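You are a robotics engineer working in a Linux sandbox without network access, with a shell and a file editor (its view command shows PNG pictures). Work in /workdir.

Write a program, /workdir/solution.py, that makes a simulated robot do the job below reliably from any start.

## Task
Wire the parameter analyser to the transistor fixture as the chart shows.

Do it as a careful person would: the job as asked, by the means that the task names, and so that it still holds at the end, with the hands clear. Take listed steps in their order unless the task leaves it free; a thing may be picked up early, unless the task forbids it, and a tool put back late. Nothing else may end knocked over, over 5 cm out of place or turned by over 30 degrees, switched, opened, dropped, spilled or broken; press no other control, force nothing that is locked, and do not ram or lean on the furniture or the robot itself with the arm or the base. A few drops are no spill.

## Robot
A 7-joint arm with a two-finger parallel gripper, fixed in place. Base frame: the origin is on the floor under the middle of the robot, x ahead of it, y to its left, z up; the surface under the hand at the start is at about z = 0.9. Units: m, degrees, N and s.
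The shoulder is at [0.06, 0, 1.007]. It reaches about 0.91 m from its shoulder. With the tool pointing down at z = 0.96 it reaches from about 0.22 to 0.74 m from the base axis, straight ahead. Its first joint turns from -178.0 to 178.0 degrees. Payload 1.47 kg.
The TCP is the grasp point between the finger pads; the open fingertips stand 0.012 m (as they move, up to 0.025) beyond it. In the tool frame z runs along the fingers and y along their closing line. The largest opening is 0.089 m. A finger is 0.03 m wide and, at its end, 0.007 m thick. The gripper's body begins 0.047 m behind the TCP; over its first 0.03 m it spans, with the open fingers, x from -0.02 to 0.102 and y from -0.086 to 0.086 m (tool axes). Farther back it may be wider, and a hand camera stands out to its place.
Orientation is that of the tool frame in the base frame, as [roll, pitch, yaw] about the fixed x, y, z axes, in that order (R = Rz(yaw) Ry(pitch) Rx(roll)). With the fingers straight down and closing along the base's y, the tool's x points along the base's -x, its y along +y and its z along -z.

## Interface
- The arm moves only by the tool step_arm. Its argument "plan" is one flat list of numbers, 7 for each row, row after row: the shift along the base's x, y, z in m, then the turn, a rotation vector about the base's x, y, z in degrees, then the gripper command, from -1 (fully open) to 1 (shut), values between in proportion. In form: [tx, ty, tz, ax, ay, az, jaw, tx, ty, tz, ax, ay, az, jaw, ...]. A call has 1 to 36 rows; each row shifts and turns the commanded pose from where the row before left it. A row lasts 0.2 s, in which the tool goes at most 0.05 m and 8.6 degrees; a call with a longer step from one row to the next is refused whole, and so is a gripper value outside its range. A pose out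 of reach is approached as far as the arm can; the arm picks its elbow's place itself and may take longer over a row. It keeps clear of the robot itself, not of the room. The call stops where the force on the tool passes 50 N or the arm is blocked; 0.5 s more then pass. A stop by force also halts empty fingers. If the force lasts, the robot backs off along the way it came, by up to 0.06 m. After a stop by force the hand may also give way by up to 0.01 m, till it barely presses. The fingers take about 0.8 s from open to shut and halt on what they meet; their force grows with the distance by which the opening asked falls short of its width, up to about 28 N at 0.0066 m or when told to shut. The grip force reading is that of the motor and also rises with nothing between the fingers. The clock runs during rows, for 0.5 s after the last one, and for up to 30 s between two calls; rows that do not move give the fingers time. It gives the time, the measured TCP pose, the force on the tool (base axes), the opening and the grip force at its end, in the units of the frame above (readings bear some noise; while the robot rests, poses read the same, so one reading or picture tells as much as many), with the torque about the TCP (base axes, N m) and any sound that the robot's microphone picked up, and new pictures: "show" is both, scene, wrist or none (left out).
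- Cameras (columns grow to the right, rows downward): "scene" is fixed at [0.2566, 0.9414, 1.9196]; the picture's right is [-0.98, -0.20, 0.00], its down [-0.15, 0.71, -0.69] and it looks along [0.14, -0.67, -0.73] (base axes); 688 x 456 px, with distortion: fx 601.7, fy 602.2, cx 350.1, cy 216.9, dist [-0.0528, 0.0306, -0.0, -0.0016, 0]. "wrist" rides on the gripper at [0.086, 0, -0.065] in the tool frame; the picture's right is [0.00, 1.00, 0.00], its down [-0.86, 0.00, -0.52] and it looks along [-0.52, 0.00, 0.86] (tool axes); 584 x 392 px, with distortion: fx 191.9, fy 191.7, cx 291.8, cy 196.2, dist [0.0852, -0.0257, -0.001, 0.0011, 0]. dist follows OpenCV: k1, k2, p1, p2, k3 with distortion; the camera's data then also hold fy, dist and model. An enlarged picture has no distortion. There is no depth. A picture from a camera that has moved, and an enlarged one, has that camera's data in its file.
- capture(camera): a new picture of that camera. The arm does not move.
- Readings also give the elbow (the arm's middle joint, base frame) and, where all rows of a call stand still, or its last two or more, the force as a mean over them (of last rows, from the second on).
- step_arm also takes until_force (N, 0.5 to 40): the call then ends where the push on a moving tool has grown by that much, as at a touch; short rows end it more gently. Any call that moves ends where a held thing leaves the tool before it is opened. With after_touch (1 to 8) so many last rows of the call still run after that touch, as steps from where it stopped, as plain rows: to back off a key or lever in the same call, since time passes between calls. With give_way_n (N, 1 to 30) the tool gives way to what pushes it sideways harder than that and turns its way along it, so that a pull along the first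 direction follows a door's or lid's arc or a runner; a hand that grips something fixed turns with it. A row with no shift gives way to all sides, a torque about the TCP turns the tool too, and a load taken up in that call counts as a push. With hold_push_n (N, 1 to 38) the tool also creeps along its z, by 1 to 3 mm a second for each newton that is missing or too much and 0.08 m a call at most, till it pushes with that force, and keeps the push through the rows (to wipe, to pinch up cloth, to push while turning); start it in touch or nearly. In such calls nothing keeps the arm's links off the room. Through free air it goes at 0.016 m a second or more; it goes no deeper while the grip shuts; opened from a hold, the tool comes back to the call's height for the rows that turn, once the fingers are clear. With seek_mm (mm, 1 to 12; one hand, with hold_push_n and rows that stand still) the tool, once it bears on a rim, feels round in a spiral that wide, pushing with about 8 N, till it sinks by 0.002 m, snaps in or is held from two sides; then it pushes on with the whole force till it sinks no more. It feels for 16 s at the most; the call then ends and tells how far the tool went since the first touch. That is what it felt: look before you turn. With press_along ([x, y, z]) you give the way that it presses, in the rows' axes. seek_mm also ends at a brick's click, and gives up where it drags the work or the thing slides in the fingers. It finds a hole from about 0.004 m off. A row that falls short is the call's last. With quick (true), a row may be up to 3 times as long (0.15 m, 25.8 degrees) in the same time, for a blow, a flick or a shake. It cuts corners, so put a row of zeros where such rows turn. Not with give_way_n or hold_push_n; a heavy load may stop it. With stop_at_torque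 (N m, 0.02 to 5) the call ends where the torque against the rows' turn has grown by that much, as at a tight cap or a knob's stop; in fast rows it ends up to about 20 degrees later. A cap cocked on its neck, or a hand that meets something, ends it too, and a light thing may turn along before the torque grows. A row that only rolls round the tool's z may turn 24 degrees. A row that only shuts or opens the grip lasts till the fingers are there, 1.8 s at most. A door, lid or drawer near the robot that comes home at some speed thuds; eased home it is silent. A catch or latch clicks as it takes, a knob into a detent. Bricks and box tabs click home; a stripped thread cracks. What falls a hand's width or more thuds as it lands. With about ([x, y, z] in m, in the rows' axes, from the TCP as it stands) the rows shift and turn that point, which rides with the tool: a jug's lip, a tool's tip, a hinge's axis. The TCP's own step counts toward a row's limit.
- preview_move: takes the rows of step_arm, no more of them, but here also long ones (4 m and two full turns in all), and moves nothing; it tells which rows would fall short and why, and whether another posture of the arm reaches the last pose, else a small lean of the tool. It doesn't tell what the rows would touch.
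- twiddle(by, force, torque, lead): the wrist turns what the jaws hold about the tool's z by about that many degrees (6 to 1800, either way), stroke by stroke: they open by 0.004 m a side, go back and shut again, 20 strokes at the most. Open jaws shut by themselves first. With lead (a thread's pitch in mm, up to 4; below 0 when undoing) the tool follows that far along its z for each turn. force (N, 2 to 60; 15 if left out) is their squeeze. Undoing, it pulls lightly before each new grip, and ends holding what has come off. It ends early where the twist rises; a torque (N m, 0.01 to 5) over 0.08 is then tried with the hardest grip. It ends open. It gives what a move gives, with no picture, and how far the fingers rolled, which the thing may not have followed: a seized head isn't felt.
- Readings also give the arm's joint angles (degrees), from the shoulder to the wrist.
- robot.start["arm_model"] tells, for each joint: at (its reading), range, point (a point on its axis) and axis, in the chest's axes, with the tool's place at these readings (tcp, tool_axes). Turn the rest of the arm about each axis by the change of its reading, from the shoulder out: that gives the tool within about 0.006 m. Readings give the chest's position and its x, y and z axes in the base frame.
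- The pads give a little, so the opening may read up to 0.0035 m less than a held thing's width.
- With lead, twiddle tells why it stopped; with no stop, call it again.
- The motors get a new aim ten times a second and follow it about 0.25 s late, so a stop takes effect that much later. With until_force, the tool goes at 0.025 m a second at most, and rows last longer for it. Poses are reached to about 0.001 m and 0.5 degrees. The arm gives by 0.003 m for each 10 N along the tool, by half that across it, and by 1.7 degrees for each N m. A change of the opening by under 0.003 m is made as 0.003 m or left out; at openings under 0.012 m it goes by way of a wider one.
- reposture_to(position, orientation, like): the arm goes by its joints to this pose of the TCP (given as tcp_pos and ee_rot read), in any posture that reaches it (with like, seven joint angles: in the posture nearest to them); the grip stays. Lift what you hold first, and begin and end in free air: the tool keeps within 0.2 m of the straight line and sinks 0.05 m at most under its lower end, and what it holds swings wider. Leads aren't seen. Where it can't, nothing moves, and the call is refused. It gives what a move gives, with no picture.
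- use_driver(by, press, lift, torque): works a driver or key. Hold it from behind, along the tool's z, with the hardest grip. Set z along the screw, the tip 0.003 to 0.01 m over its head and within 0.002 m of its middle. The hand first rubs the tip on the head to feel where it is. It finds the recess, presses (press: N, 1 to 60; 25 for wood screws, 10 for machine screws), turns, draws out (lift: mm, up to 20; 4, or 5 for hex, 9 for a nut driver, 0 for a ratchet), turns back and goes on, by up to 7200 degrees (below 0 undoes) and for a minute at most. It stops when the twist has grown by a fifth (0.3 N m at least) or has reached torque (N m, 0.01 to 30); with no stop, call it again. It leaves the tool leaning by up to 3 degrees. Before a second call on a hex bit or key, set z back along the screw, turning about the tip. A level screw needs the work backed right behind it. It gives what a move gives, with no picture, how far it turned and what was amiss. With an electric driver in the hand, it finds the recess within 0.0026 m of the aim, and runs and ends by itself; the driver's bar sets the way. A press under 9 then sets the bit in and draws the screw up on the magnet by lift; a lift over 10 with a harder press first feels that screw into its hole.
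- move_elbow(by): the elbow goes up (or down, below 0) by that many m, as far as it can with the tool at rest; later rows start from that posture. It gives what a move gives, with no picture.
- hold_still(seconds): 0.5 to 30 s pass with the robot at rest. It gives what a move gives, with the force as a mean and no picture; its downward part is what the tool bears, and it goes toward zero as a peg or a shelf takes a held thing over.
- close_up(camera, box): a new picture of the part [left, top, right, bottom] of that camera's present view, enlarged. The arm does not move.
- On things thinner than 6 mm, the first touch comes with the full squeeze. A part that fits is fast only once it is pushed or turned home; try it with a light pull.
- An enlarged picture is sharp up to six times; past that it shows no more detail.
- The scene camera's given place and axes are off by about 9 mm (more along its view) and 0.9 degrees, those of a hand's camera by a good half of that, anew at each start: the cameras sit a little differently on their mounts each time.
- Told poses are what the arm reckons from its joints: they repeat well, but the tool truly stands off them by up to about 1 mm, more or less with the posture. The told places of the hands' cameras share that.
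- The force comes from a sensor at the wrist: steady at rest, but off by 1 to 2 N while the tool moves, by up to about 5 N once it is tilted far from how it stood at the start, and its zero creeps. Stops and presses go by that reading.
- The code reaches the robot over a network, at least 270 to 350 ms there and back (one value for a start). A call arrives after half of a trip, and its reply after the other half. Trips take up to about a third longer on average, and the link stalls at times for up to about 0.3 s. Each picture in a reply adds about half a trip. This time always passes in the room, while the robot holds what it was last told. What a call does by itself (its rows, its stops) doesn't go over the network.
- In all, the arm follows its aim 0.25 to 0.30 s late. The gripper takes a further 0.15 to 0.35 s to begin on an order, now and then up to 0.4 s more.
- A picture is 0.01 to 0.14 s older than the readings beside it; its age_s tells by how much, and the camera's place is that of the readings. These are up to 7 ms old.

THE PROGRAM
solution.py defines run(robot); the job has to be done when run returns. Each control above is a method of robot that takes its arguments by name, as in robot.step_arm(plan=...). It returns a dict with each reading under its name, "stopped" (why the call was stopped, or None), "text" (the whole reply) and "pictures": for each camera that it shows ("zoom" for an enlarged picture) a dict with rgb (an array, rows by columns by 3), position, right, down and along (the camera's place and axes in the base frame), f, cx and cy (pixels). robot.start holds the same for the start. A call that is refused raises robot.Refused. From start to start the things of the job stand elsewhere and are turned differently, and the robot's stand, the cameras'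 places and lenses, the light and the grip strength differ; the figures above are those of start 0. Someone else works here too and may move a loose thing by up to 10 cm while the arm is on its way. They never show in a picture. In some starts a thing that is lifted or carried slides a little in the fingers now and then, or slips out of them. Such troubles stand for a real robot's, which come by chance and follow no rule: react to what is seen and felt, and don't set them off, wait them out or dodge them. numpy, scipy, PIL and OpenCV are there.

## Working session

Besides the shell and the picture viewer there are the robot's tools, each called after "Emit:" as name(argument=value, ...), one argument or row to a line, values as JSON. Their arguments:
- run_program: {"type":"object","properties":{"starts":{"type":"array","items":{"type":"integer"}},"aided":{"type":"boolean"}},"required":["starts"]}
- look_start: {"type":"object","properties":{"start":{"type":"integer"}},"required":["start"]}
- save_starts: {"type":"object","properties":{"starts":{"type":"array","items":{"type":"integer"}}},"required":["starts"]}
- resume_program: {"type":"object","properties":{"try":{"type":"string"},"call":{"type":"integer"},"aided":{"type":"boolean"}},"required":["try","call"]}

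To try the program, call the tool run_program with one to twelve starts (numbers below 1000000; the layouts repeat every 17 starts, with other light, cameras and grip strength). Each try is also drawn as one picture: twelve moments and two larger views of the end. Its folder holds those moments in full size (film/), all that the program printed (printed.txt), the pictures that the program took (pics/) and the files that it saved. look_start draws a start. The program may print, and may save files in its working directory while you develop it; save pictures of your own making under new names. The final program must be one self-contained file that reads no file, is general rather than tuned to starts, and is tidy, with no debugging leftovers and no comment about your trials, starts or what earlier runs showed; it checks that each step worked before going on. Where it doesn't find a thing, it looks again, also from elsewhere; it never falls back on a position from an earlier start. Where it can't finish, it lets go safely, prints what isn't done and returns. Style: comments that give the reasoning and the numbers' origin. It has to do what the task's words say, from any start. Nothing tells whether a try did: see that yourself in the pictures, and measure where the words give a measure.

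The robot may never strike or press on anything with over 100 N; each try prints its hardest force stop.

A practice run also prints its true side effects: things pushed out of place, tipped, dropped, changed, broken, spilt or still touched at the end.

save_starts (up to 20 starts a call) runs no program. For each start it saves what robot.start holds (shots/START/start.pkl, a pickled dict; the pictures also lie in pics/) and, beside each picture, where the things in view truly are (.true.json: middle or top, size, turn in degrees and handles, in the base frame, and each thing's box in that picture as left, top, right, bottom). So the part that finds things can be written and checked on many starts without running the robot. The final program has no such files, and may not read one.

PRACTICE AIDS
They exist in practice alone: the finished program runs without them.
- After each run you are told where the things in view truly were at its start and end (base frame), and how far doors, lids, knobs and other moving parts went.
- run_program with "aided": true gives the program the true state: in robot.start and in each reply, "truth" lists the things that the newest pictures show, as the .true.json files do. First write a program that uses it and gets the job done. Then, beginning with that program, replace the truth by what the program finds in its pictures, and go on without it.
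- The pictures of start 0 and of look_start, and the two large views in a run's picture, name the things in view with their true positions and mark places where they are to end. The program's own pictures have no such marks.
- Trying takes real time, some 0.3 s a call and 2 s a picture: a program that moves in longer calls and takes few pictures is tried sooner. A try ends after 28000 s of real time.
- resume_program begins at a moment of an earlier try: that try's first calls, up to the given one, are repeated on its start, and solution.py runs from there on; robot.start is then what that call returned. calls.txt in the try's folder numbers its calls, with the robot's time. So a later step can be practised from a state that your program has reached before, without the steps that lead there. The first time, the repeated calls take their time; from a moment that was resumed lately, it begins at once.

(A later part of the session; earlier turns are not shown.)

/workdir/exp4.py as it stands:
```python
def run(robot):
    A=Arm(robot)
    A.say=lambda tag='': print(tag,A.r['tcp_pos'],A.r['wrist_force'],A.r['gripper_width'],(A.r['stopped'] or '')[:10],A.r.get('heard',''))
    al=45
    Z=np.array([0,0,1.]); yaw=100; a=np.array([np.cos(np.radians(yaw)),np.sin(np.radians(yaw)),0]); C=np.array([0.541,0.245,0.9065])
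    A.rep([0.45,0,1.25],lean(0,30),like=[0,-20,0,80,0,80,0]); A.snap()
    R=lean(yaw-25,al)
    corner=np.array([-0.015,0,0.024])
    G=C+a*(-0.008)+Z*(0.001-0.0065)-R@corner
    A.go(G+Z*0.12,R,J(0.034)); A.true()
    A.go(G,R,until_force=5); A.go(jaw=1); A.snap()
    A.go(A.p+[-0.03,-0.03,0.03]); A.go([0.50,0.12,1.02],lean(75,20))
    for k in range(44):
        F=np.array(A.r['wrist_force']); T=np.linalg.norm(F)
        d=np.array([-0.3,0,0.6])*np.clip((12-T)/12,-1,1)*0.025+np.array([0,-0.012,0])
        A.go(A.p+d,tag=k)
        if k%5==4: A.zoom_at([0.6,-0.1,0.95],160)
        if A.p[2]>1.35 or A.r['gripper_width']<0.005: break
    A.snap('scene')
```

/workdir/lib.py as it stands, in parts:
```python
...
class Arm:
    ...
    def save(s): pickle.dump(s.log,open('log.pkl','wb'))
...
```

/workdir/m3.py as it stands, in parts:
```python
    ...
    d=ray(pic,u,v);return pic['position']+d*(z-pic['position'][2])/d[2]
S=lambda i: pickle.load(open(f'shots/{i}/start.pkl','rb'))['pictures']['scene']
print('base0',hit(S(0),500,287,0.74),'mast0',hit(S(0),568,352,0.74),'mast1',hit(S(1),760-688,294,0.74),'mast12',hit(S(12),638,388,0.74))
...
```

View /workdir/runs/011_start10/pics/002_wrist.png

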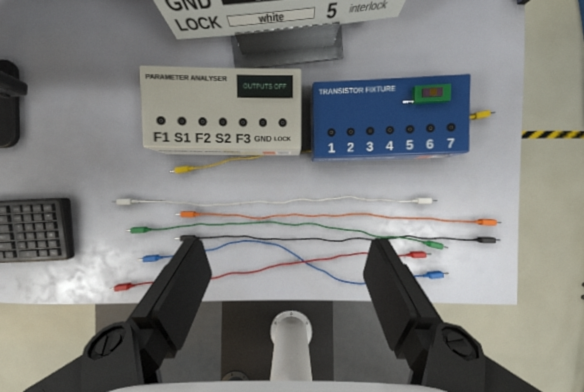

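```bash
cd /workdir; grep -o "stopped in row.*" runs/003_start1/printed.txt | head -3; cat > src/a_geometry.py <<'EOF'
"""Wire the parameter analyser to the transistor fixture as the wiring chart shows."""
import cv2
import numpy as np
from scipy import ndimage
from scipy.optimize import least_squares, linear_sum_assignment
from scipy.spatial.transform import Rotation

UP = np.array([0.0, 0.0, 1.0])
MAX_OPENING = 0.089


class Trouble(Exception):
    """A step did not work; the text says which."""


# ---------------------------------------------------------------- geometry

def heading(azimuth):
    """The level unit vector at this azimuth (degrees from the base's x)."""
    return np.array([np.cos(np.radians(azimuth)), np.sin(np.radians(azimuth)), 0.0])


def azimuth_of(vector):
    return float(np.degrees(np.arctan2(vector[1], vector[0])))


def wrap(angle):
    return (angle + 180.0) % 360.0 - 180.0


def turn(axis, angle):
    return Rotation.from_rotvec(np.asarray(axis, float) * angle, degrees=True).as_matrix()


def lean(azimuth, tilt):
    """Tool axes with the camera's side toward the azimuth and the fingers tilted that way."""
    a, t = heading(azimuth), np.radians(tilt)
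    z = a * np.sin(t) - UP * np.cos(t)
    x = a * np.cos(t) + UP * np.sin(t)
    return np.column_stack([x, np.cross(z, x), z])


def level_grid(centre, azimuth, half_length, half_width, cell):
    """Points of a level patch, laid out as seen from above with the azimuth at the top."""
    rows, columns = (int(round(h / cell)) for h in (half_length, half_width))
    ahead = -cell * np.arange(-rows, rows + 1)[:, None, None]
    left = -cell * np.arange(-columns, columns + 1)[None, :, None]
    return centre + ahead * heading(azimuth) + left * heading(azimuth + 90)


def grid_point(grid, row, column):
    return grid[0, 0] + row * (grid[1, 0] - grid[0, 0]) + column * (grid[0, 1] - grid[0, 0])


def peak(score):
    """Row, column (to a part of a cell, by a parabola) and value of a map's highest point."""
    i, j = np.unravel_index(np.argmax(score), score.shape)

    def offset(line, k):
        if not 0 < k < len(line) - 1:
            return 0.0
        bend = line[k - 1] - 2 * line[k] + line[k + 1]
        return 0.5 * (line[k - 1] - line[k + 1]) / bend if bend < 0 else 0.0

    return i + offset(score[:, j], i), j + offset(score[i], j), float(score[i, j])


def correlate(image, template, mask=None):
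    """Normalised correlation; flat places, where it is undefined, count as no match."""
    score = cv2.matchTemplate(np.float32(image), np.float32(template), cv2.TM_CCOEFF_NORMED,
                              mask=None if mask is None else np.float32(mask))
    return np.where(np.abs(np.nan_to_num(score, nan=9.0)) <= 1.001, score, 0.0)


# ---------------------------------------------------------------- cameras

# The hand camera's place and axes (right, down, along) in the tool frame, from the data sheet.
CAMERA_PLACE = np.array([0.0861, 0.0, -0.0655])
CAMERA_SQUINT = 31.12
CAMERA_AXES = turn([0, 1, 0], -CAMERA_SQUINT) @ turn(UP, 90)


class View:
    """A picture with its camera. mount is the true camera's shift and turn from the told one."""

    def __init__(self, picture, mount=np.zeros(6)):
        self.picture = picture
        self.rgb = picture["rgb"]
        self.focal = np.array([picture["f"], picture.get("fy", picture["f"])])
        self.middle = np.array([picture["cx"], picture["cy"]])
        self.dist = np.array(picture.get("dist", np.zeros(5)), float)
        told = np.column_stack([picture["right"], picture["down"], picture["along"]])
        told = Rotation.from_matrix(told).as_matrix()
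        self.place = picture["position"] + told @ mount[:3]
        self.axes = told @ Rotation.from_rotvec(mount[3:]).as_matrix()
        # The told camera pose is steadier than the TCP reading, so it serves as the tool's pose.
        self.tool_axes = told @ CAMERA_AXES.T
        self.tcp = picture["position"] - self.tool_axes @ CAMERA_PLACE

    def project(self, points):
        local = (np.asarray(points) - self.place) @ self.axes
        depth = np.maximum(local[..., 2], 1e-6)
        x, y = local[..., 0] / depth, local[..., 1] / depth
        k1, k2, p1, p2, _ = self.dist
        r2 = x * x + y * y
        scale = 1 + k1 * r2 + k2 * r2 * r2
        bent = np.stack([x * scale + 2 * p1 * x * y + p2 * (r2 + 2 * x * x),
                         y * scale + p1 * (r2 + 2 * y * y) + 2 * p2 * x * y], -1)
        # Beyond the picture's corners the distortion polynomial folds back.
        return np.where((r2 < 3.2)[..., None], bent * self.focal + self.middle, -1000.0)

    def ray(self, pixel):
        flat = (np.asarray(pixel, float) - self.middle) / self.focal
        x, y = cv2.undistortPoints(flat.reshape(1, 1, 2), np.eye(3), self.dist).ravel()
        return self.axes @ np.array([x, y, 1.0])

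    def on_plane(self, pixel, point, normal=UP):
        ray = self.ray(pixel)
        return self.place + ray * ((point - self.place) @ normal) / (ray @ normal)

    def sample(self, points):
        """The colours seen at a grid of points, and which of them lie in the picture."""
        pixels = np.float32(self.project(points))
        limit = np.array(self.rgb.shape[1::-1]) - 2
        colours = cv2.remap(self.rgb, pixels[..., 0], pixels[..., 1], cv2.INTER_CUBIC,
                            borderMode=cv2.BORDER_REPLICATE)
        return np.float32(colours), ((pixels >= 1) & (pixels <= limit)).all(-1)


EOF
cat > src/b_arm.py <<'EOF'
# ---------------------------------------------------------------- the arm

class Arm:
    """Moves the tool through absolute poses; keeps the commanded pose, which the rows shift."""

    def __init__(self, robot):
        self.robot = robot
        self.reply = robot.start
        self.lens = robot.start["pictures"]["wrist"]
        self.mount = np.zeros(6)
        self.opening = robot.start["gripper_width"]
        self.heard = ""
        self.take_reading()

    def take_reading(self):
        self.place, self.axes = self.tcp, self.tool_axes

    @property
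    def tcp(self):
        return np.array(self.reply["tcp_pos"])

    @property
    def tool_axes(self):
        return Rotation.from_euler("xyz", self.reply["ee_rot"], degrees=True).as_matrix()

    @property
    def force(self):
        return np.array(self.reply["wrist_force"])

    @property
    def width(self):
        return self.reply["gripper_width"]

    def send(self, rows, **options):
        """Run rows of (shift, turn); True if they all ran."""
        jaw = float(np.clip(1 - 2 * self.opening / MAX_OPENING, -1, 1))
        for first in range(0, len(rows), 36):
            part = rows[first:first + 36]
            plan = [float(number) for row in part for number in (*row, jaw)]
            self.reply = self.robot.step_arm(plan=plan, **options)
            self.heard += str(self.reply.get("heard") or "")
            for row in part:
                self.place = self.place + row[:3]
                self.axes = Rotation.from_rotvec(row[3:], degrees=True).as_matrix() @ self.axes
            if self.reply["stopped"]:
                self.take_reading()
                return False
        return True

    def move(self, *poses, step=0.04, **options):
        """Go straight from pose to pose (place, axes); True if nothing stopped the arm."""
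        rows, place, axes = [], self.place, self.axes
        for next_place, next_axes in poses:
            shift = next_place - place
            rotation = Rotation.from_matrix(next_axes @ axes.T).as_rotvec(degrees=True)
            count = int(np.ceil(max(np.linalg.norm(shift) / step, np.linalg.norm(rotation) / 8, 1)))
            rows += [np.r_[shift, rotation] / count] * count
            place, axes = next_place, next_axes
        return self.send(rows, **options)

    def shift(self, by, **options):
        return self.move((self.place + by, self.axes), **options)

    def grip(self, opening):
        self.opening = opening
        self.send([np.zeros(6)])

    def reposture(self, place, axes, joints):
        """Go by the joints, which also undoes any twisted posture; True if the arm could."""
        angles = Rotation.from_matrix(axes).as_euler("xyz", degrees=True)
        try:
            self.reply = self.robot.reposture_to(position=[float(v) for v in place],
                                                 orientation=[float(v) for v in angles],
                                                 like=[float(v) for v in joints])
        except self.robot.Refused:
            return False
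        self.take_reading()
        return not self.reply["stopped"]

    def look(self):
        return View(self.robot.capture(camera="wrist")["pictures"]["wrist"], self.mount)

    def expected_view(self):
        """The hand camera as it stands now, for aiming a close-up."""
        right, down, along = (self.tool_axes @ CAMERA_AXES).T
        place = self.tcp + self.tool_axes @ CAMERA_PLACE
        return View(dict(self.lens, position=place, right=right, down=down, along=along), self.mount)

    def look_at(self, points):
        """A close-up that holds these points, at most six times enlarged (no sharper beyond)."""
        pixels = self.expected_view().project(np.reshape(points, (-1, 3)))
        size = np.array(self.lens["rgb"].shape[1::-1], float)
        low, high = np.clip(pixels.min(0), 0, size), np.clip(pixels.max(0), 0, size)
        half = size / 2 * max(((high - low) / size).max(), 1 / 6)
        middle = np.clip((low + high) / 2, half, size - half)
        box = [int(round(v)) for v in (*(middle - half), *(middle + half))]
        return View(self.robot.close_up(camera="wrist", box=box)["pictures"]["zoom"], self.mount)


def camera_pose(place, azimuth, tilt):
    """The tool pose that puts the hand camera here, looking tilt degrees from straight down."""
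    axes = lean(azimuth, tilt + CAMERA_SQUINT)
    return place - axes @ CAMERA_PLACE, axes


EOF
cat > src/c_boxes.py <<'EOF'
# ---------------------------------------------------------------- the two boxes

# Sizes of the apparatus, measured from pictures: seven sockets in a row on each box's top.
SOCKETS = 7
PITCH = 0.038
SOCKET_RADIUS = 0.0083
BOX_HALF_WIDTH, BOX_FRONT, BOX_BACK = 0.148, 0.049, 0.098
ANALYSER_HEIGHT, FIXTURE_HEIGHT = 0.070, 0.055


class Box:
    """pose: the middle socket's x, y, z, the azimuth of the box's back, and the row's slope."""

    def __init__(self, name, height, pose):
        self.name, self.height, self.pose = name, height, np.array(pose, float)

    @property
    def centre(self):
        return self.pose[:3]

    @property
    def azimuth(self):
        return self.pose[3]

    def point(self, back, left, pose=None):
        """A point of the top, given from the middle socket."""
        pose = self.pose if pose is None else pose
        back, left = np.asarray(back)[..., None], np.asarray(left)[..., None]
        return pose[:3] + back * heading(pose[3]) + left * (heading(pose[3] + 90) + pose[4] * UP)

    def socket(self, index, pose=None):
        """Sockets count from the left as the robot sees them."""
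        return self.point(0.0, (SOCKETS // 2 - np.asarray(index)) * PITCH, pose)

    def local(self, points):
        """Back, left and height over the top."""
        axes = np.column_stack([heading(self.azimuth), heading(self.azimuth + 90), UP])
        return (points - self.centre) @ axes

    def outside(self, points):
        """Level distance from the box's outline, below 0 within it."""
        local = self.local(points)
        along = np.maximum(local[..., 0] - BOX_BACK, -BOX_FRONT - local[..., 0])
        across = np.abs(local[..., 1]) - BOX_HALF_WIDTH
        return np.where((along > 0) & (across > 0), np.hypot(along, across), np.maximum(along, across))

    def corners(self):
        return self.point(np.array([-BOX_FRONT, -BOX_FRONT, BOX_BACK, BOX_BACK]),
                          np.array([1, -1, -1, 1]) * BOX_HALF_WIDTH)


def socket_scores(colours, cell):
    """How much each cell of a level patch looks like the middle of a socket's dark disc."""
    reach = int(round(1.5 * SOCKET_RADIUS / cell))
    radius = cell * np.hypot(*np.mgrid[-reach:reach + 1, -reach:reach + 1])
    template = np.clip((radius - SOCKET_RADIUS) / max(cell, 0.0005), -1, 1)
    # The middle is left out: the hole's bright rim lies there.
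    mask = (radius > 0.5 * SOCKET_RADIUS) & (radius < 1.5 * SOCKET_RADIUS)
    return np.pad(correlate(colours.max(-1), template, mask), reach)


def spot_socket(view, guess, reach):
    """The socket within reach of the guess, on the level of the guess, and how well it matches."""
    half = reach + 1.5 * SOCKET_RADIUS
    grid = level_grid(guess, 0, half, half, 0.0004)
    colours, seen = view.sample(grid)
    if not seen.all():
        return guess, 0.0
    row, column, score = peak(socket_scores(colours, 0.0004))
    return grid_point(grid, row, column), score


def find_socket_rows(view, level):
    """Rows of seven evenly spaced discs: (end to end sockets, mean colour of the top) each."""
    cell = 0.0012
    grid = level_grid(np.r_[view.place[:2], level], 0, 0.55, 0.55, cell)
    colours, seen = view.sample(grid)
    score = socket_scores(colours, cell) * seen
    spots = np.argwhere((score == ndimage.maximum_filter(score, 11)) & (score > 0.55))
    lenient = ndimage.maximum_filter(score, 3)
    found = []
    for first in spots:
        span = np.linalg.norm(spots - first, axis=1) * cell / (PITCH * (SOCKETS - 1))
        for last in spots[np.abs(span - 1) < 0.12]:
            cells = np.rint(np.linspace(first, last, SOCKETS)).astype(int)
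            scores = np.sort(lenient[tuple(cells.T)])
            # Glare or a cord may spoil one socket of the row.
            if scores[1] > 0.5:
                found.append((scores.mean(), cells))
    rows = []
    for _, cells in sorted(found, key=lambda item: -item[0]):
        points = grid[tuple(cells.T)]
        if all(np.linalg.norm(points[3] - other[3]) > 5 * PITCH for other, _ in rows):
            between = (cells[1:] + cells[:-1]) // 2
            rows.append((points, np.median(colours[tuple(between.T)], axis=0)))
    return rows[:2]


def boxes_in(view, table):
    """The analyser and the fixture as one picture from above places them, or None."""
    rows = find_socket_rows(view, table + (ANALYSER_HEIGHT + FIXTURE_HEIGHT) / 2)
    if len(rows) < 2:
        return None
    # The fixture is the blue box, the analyser the pale one.
    rows.sort(key=lambda row: row[1][2] / row[1].sum())
    boxes = []
    for (points, _), name, height in zip(rows, ("analyser", "fixture"), (ANALYSER_HEIGHT, FIXTURE_HEIGHT)):
        along = points[-1] - points[0]
        # The known length of the row gives its distance from the camera.
        centre = view.place + (points.mean(0) - view.place) * PITCH * (SOCKETS - 1) / np.linalg.norm(along)
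        back = np.cross(UP, along)
        boxes.append(Box(name, height, [*centre, azimuth_of(back * np.sign(back @ centre)), 0.0]))
    return boxes


def sightings_in(view, boxes, reach):
    """(picture, box number, socket number, pixel) of the bare sockets that a view shows well."""
    found = []
    for number, box in enumerate(boxes):
        for index in range(SOCKETS):
            point, score = spot_socket(view, box.socket(index), reach)
            if score > 0.8:
                found.append((view.picture, number, index, view.project(point)))
    return found


def adjust(sightings, boxes, mount, free_mount):
    """Fit the boxes' poses, and the camera's mount if asked, to the sightings; gives the mount."""
    groups = {}
    for picture, number, index, pixel in sightings:
        groups.setdefault((id(picture), number), (picture, number, []))[2].append((index, *pixel))
    groups = [(picture, number, np.array(rows)) for picture, number, rows in groups.values()]
    start = np.r_[mount, boxes[0].pose, boxes[1].pose]
    # Loose priors, so that whatever the sightings leave open stays as it was. The mount is told
    # to about 5 mm and half a degree.
    spread = np.r_[np.repeat([0.005, 0.01], 3) * (1 if free_mount else 1e-4), [0.1, 0.1, 0.01, 20, 0.02] * 2]

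    def errors(change):
        values = start + change * spread
        parts = [change]
        for picture, number, rows in groups:
            view = View(picture, values[:6])
            points = boxes[number].socket(rows[:, 0], values[6 + 5 * number:11 + 5 * number])
            # In units of a milliradian, which is about what a sighting is good to.
            parts.append(((view.project(points) - rows[:, 1:]) / view.focal * 1000).ravel())
        return np.concatenate(parts)

    values = start + least_squares(errors, np.zeros(16), loss="soft_l1", f_scale=2.0).x * spread
    boxes[0].pose, boxes[1].pose = values[6:11], values[11:16]
    return values[:6]


EOF
cat > src/dev.py <<'EOF'


# ---- dev only
import time as _time
_send = Arm.send
def _send2(self, rows, **o):
    ok = _send(self, rows, **o); r = self.reply
    extra=[l for l in r['text'].split('\n') if l.split(':')[0] not in ('t','tcp_pos','ee_rot','wrist_force','moment','gripper_width','grip_force','joint angles','elbow','chest position','chest axes','mean force') and 'joints allow' not in l and not l.startswith('stopped')]
    print('   .', r['t'], len(rows), r['tcp_pos'], 'F', r['wrist_force'], 'w', r['gripper_width'], 'q', [int(v) for v in r['joint angles']], (r['stopped'] or '')[:60], *extra)
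    return ok
Arm.send = _send2
np.set_printoptions(precision=4, suppress=True, linewidth=200)
EOF
cat > dv.py <<'EOF'
import json, glob, os, sys, pickle, numpy as np, cv2
from PIL import Image
src=''.join(open(f).read() for f in sorted(glob.glob('/workdir/src/[a-z]_*.py')))
exec(compile(src,'sol','exec'))
np.set_printoptions(precision=4, suppress=True, linewidth=200)
def rundir(run): return glob.glob(f'/workdir/runs/{int(run):03d}_*')[0]
def loadpic(f):
    d=json.load(open(f[:-4]+'.json')); d={k:(np.array(v) if isinstance(v,list) else v) for k,v in d.items()}
    d['rgb']=np.array(Image.open(f).convert('RGB')); return d
def pics(run,pat='*'): return sorted(glob.glob(rundir(run)+f'/pics/{pat}.png'),key=lambda f:int(os.path.basename(f).split('_')[0]))
def pic(run,n): return loadpic([f for f in pics(run,f'{n:03d}_*') if 'scene' not in f or n>0][0])
def show(ims,cols=1,scale=1,name='a'):
    ims=[np.clip(i,0,255).astype(np.uint8) for i in ims]; ims=[np.dstack([i]*3) if i.ndim==2 else i for i in ims]
    if scale!=1: ims=[cv2.resize(i,None,fx=scale,fy=scale,interpolation=cv2.INTER_AREA if scale<1 else cv2.INTER_CUBIC) for i in ims]
    h=max(i.shape[0] for i in ims)+2; w=max(i.shape[1] for i in ims)+2; rows=-(-len(ims)//cols)
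    M=np.zeros((rows*h,cols*w,3),np.uint8)
    for k,i in enumerate(ims): M[k//cols*h:k//cols*h+i.shape[0],k%cols*w:k%cols*w+i.shape[1]]=i
    Image.fromarray(M).save(f'/workdir/v/{name}.png'); print('saved',M.shape)
EOF
python3 -c "
from dv import *
print(CAMERA_AXES)
for r,n in ((11,2),(8,2),(7,2),(9,2)):
    try: v=View(pic(r,n))
    except Exception as e: print(e); continue
    b=boxes_in(v,0.9); print(v.place,v.tcp,[x.pose for x in b] if b else None)
    s=sightings_in(v,b,0.005); print(len(s)); adjust(s,b,np.zeros(6),False); print([x.pose for x in b])
"
```

```text
stopped in row 11: the force on the tool changed by as much as was asked; the commanded pose now lies on the row's line, as far along as the tool got ["stopped in row 11: the force on the tool changed by as much as was asked; the commanded pose now lies on the row's line, as far along as the tool got"]
[[ 0.     -0.8561 -0.5168]
 [ 1.      0.      0.    ]
 [ 0.     -0.5168  0.8561]]
[0.4932 0.0003 1.3495] [0.4514 0.0002 1.2497] [array([0.6288, 0.1319, 0.9724, 0.    , 0.    ]), array([ 0.6169, -0.1925,  0.9585,  1.2189,  0.    ])]
14
[array([ 0.629 ,  0.1322,  0.972 , -0.0394, -0.0012]), array([ 0.6168, -0.1926,  0.9584,  1.3109,  0.001 ])]
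[0.4932 0.0003 1.3495] [0.4514 0.0002 1.2497] [array([0.6288, 0.1319, 0.9724, 0.    , 0.    ]), array([ 0.6169, -0.1925,  0.9585,  1.2189,  0.    ])]
14
[array([ 0.629 ,  0.1322,  0.972 , -0.0394, -0.0012]), array([ 0.6168, -0.1926,  0.9584,  1.3109,  0.001 ])]
[0.4936 0.0007 1.3495] [0.4513 0.0004 1.2499] [array([0.6783, 0.1824, 0.9665, 0.2984, 0.    ]), array([ 0.6691, -0.1403,  0.952 , -0.3097,  0.    ])]
14
[array([ 0.678 ,  0.1821,  0.9678,  0.1731, -0.0022]), array([ 0.6688, -0.1399,  0.9529, -0.3678, -0.0007])]
[ 0.4931 -0.0007  1.3496] [ 0.4511 -0.0004  1.2499] [array([0.6287, 0.1319, 0.9724, 0.    , 0.    ]), array([ 0.6168, -0.1923,  0.9585,  1.2189,  0.    ])]
14
[array([ 0.6289,  0.1322,  0.9719, -0.0649, -0.0008]), array([ 0.6168, -0.1927,  0.9581,  1.285 , -0.0002])]
```

```bash
cd /workdir; cat > src/d_bench.py <<'EOF'
# ---------------------------------------------------------------- the bench

NOMINAL_TABLE = 0.9
# The hand camera sees the whole bench from here: distance from the base axis, height over the table.
OVERVIEW_REACH, OVERVIEW_HEIGHT = 0.42, 0.46
# The elbow-up posture with a straight wrist, apart from the first joint.
EASY_POSTURE = [-30, 0, 100, 0, 80, 0]


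class Bench:
    """What is known of the work place."""

    def __init__(self, arm):
        self.arm = arm
        self.table = NOMINAL_TABLE
        self.azimuth = 0.0
        self.boxes = []

    @property
    def ahead(self):
        return heading(self.azimuth)

    @property
    def left(self):
        return heading(self.azimuth + 90)

    def go_over(self):
        """Take the hand to where it overlooks the bench."""
        place = self.ahead * OVERVIEW_REACH + UP * (self.table + OVERVIEW_HEIGHT)
        pose = camera_pose(place, self.azimuth, 0)
        if not self.arm.reposture(*pose, [self.azimuth, *EASY_POSTURE]):
            self.arm.move(pose)

    def face(self, point, azimuth, tilt, distance):
        """Aim the hand camera at a point."""
        self.arm.move(camera_pose(point - distance * lean(azimuth, tilt)[:, 2], azimuth, tilt))

    def survey(self):
        """Find the boxes, then fit them and the camera's mount to views from several sides."""
        arm = self.arm
        # Shut fingers hide the least.
        arm.grip(0.012)
        for self.azimuth in (0, 45, -45, 90, -90, 20, -20):
            self.go_over()
            view = arm.look()
            self.boxes = boxes_in(view, self.table)
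            if self.boxes:
                break
        else:
            raise Trouble("the analyser and the fixture were not found")
        self.azimuth = azimuth_of(sum(heading(box.azimuth) for box in self.boxes))
        sightings = sightings_in(view, self.boxes, 0.005)
        analyser, fixture = self.boxes
        # Turning the hand about two different axes tells the camera's offset from the boxes' places.
        for box, swing, tilt in ((analyser, 0, 0), (analyser, 65, 25), (analyser, 0, 50),
                                 (fixture, 0, 50), (fixture, -65, 25), (fixture, 0, 0)):
            middle = box.point(0.02, 0.0)
            self.face(middle, self.azimuth + swing, tilt, 0.26)
            view = arm.look_at(box.corners() if tilt == 0 else box.socket([-0.7, SOCKETS - 0.3]))
            sightings += sightings_in(view, self.boxes, 0.010)
            arm.mount = adjust(sightings, self.boxes, arm.mount, True)
            if tilt == 0:
                box.portrait = view.picture
        self.table = min(box.centre[2] - box.height for box in self.boxes)
        self.sightings = sightings


EOF
cat > e_survey.py <<'EOF'
def run(robot):
    arm=Arm(robot); b=Bench(arm); b.survey()
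    print('mount',arm.mount.tolist()); print('boxes',[x.pose.tolist() for x in b.boxes], 'table',b.table,'az',b.azimuth)
    e=np.array([(View(p,arm.mount).project(b.boxes[n].socket(i))-px)/p['f']*1000 for p,n,i,px in b.sightings]); print('n',len(e),'err mrad',np.abs(e).mean(0),np.abs(e).max(0))
    mid=(b.boxes[0].centre+b.boxes[1].centre)/2
    arm.move(camera_pose(mid-b.ahead*0.18+UP*0.26,b.azimuth,55)); arm.look()
    robot.close_up(camera='wrist',box=[146,10,438,260])
    b.go_over(); arm.look()
    robot.close_up(camera='wrist',box=[60,50,300,300])
    robot.close_up(camera='wrist',box=[284,50,524,300])
EOF
cat > mk.sh <<'EOF'
#!/bin/sh
# usage: mk.sh [experiment.py]  (dev build) ; mk.sh final
cd /workdir
if [ "$1" = final ]; then cat src/[a-z]_*.py > solution.py; else cat src/[a-z]_*.py src/dev.py $1 > solution.py; fi
python3 -m py_compile solution.py && wc -l solution.py
EOF
chmod +x mk.sh; ./mk.sh e_survey.py
```

```text
475 solution.py
```

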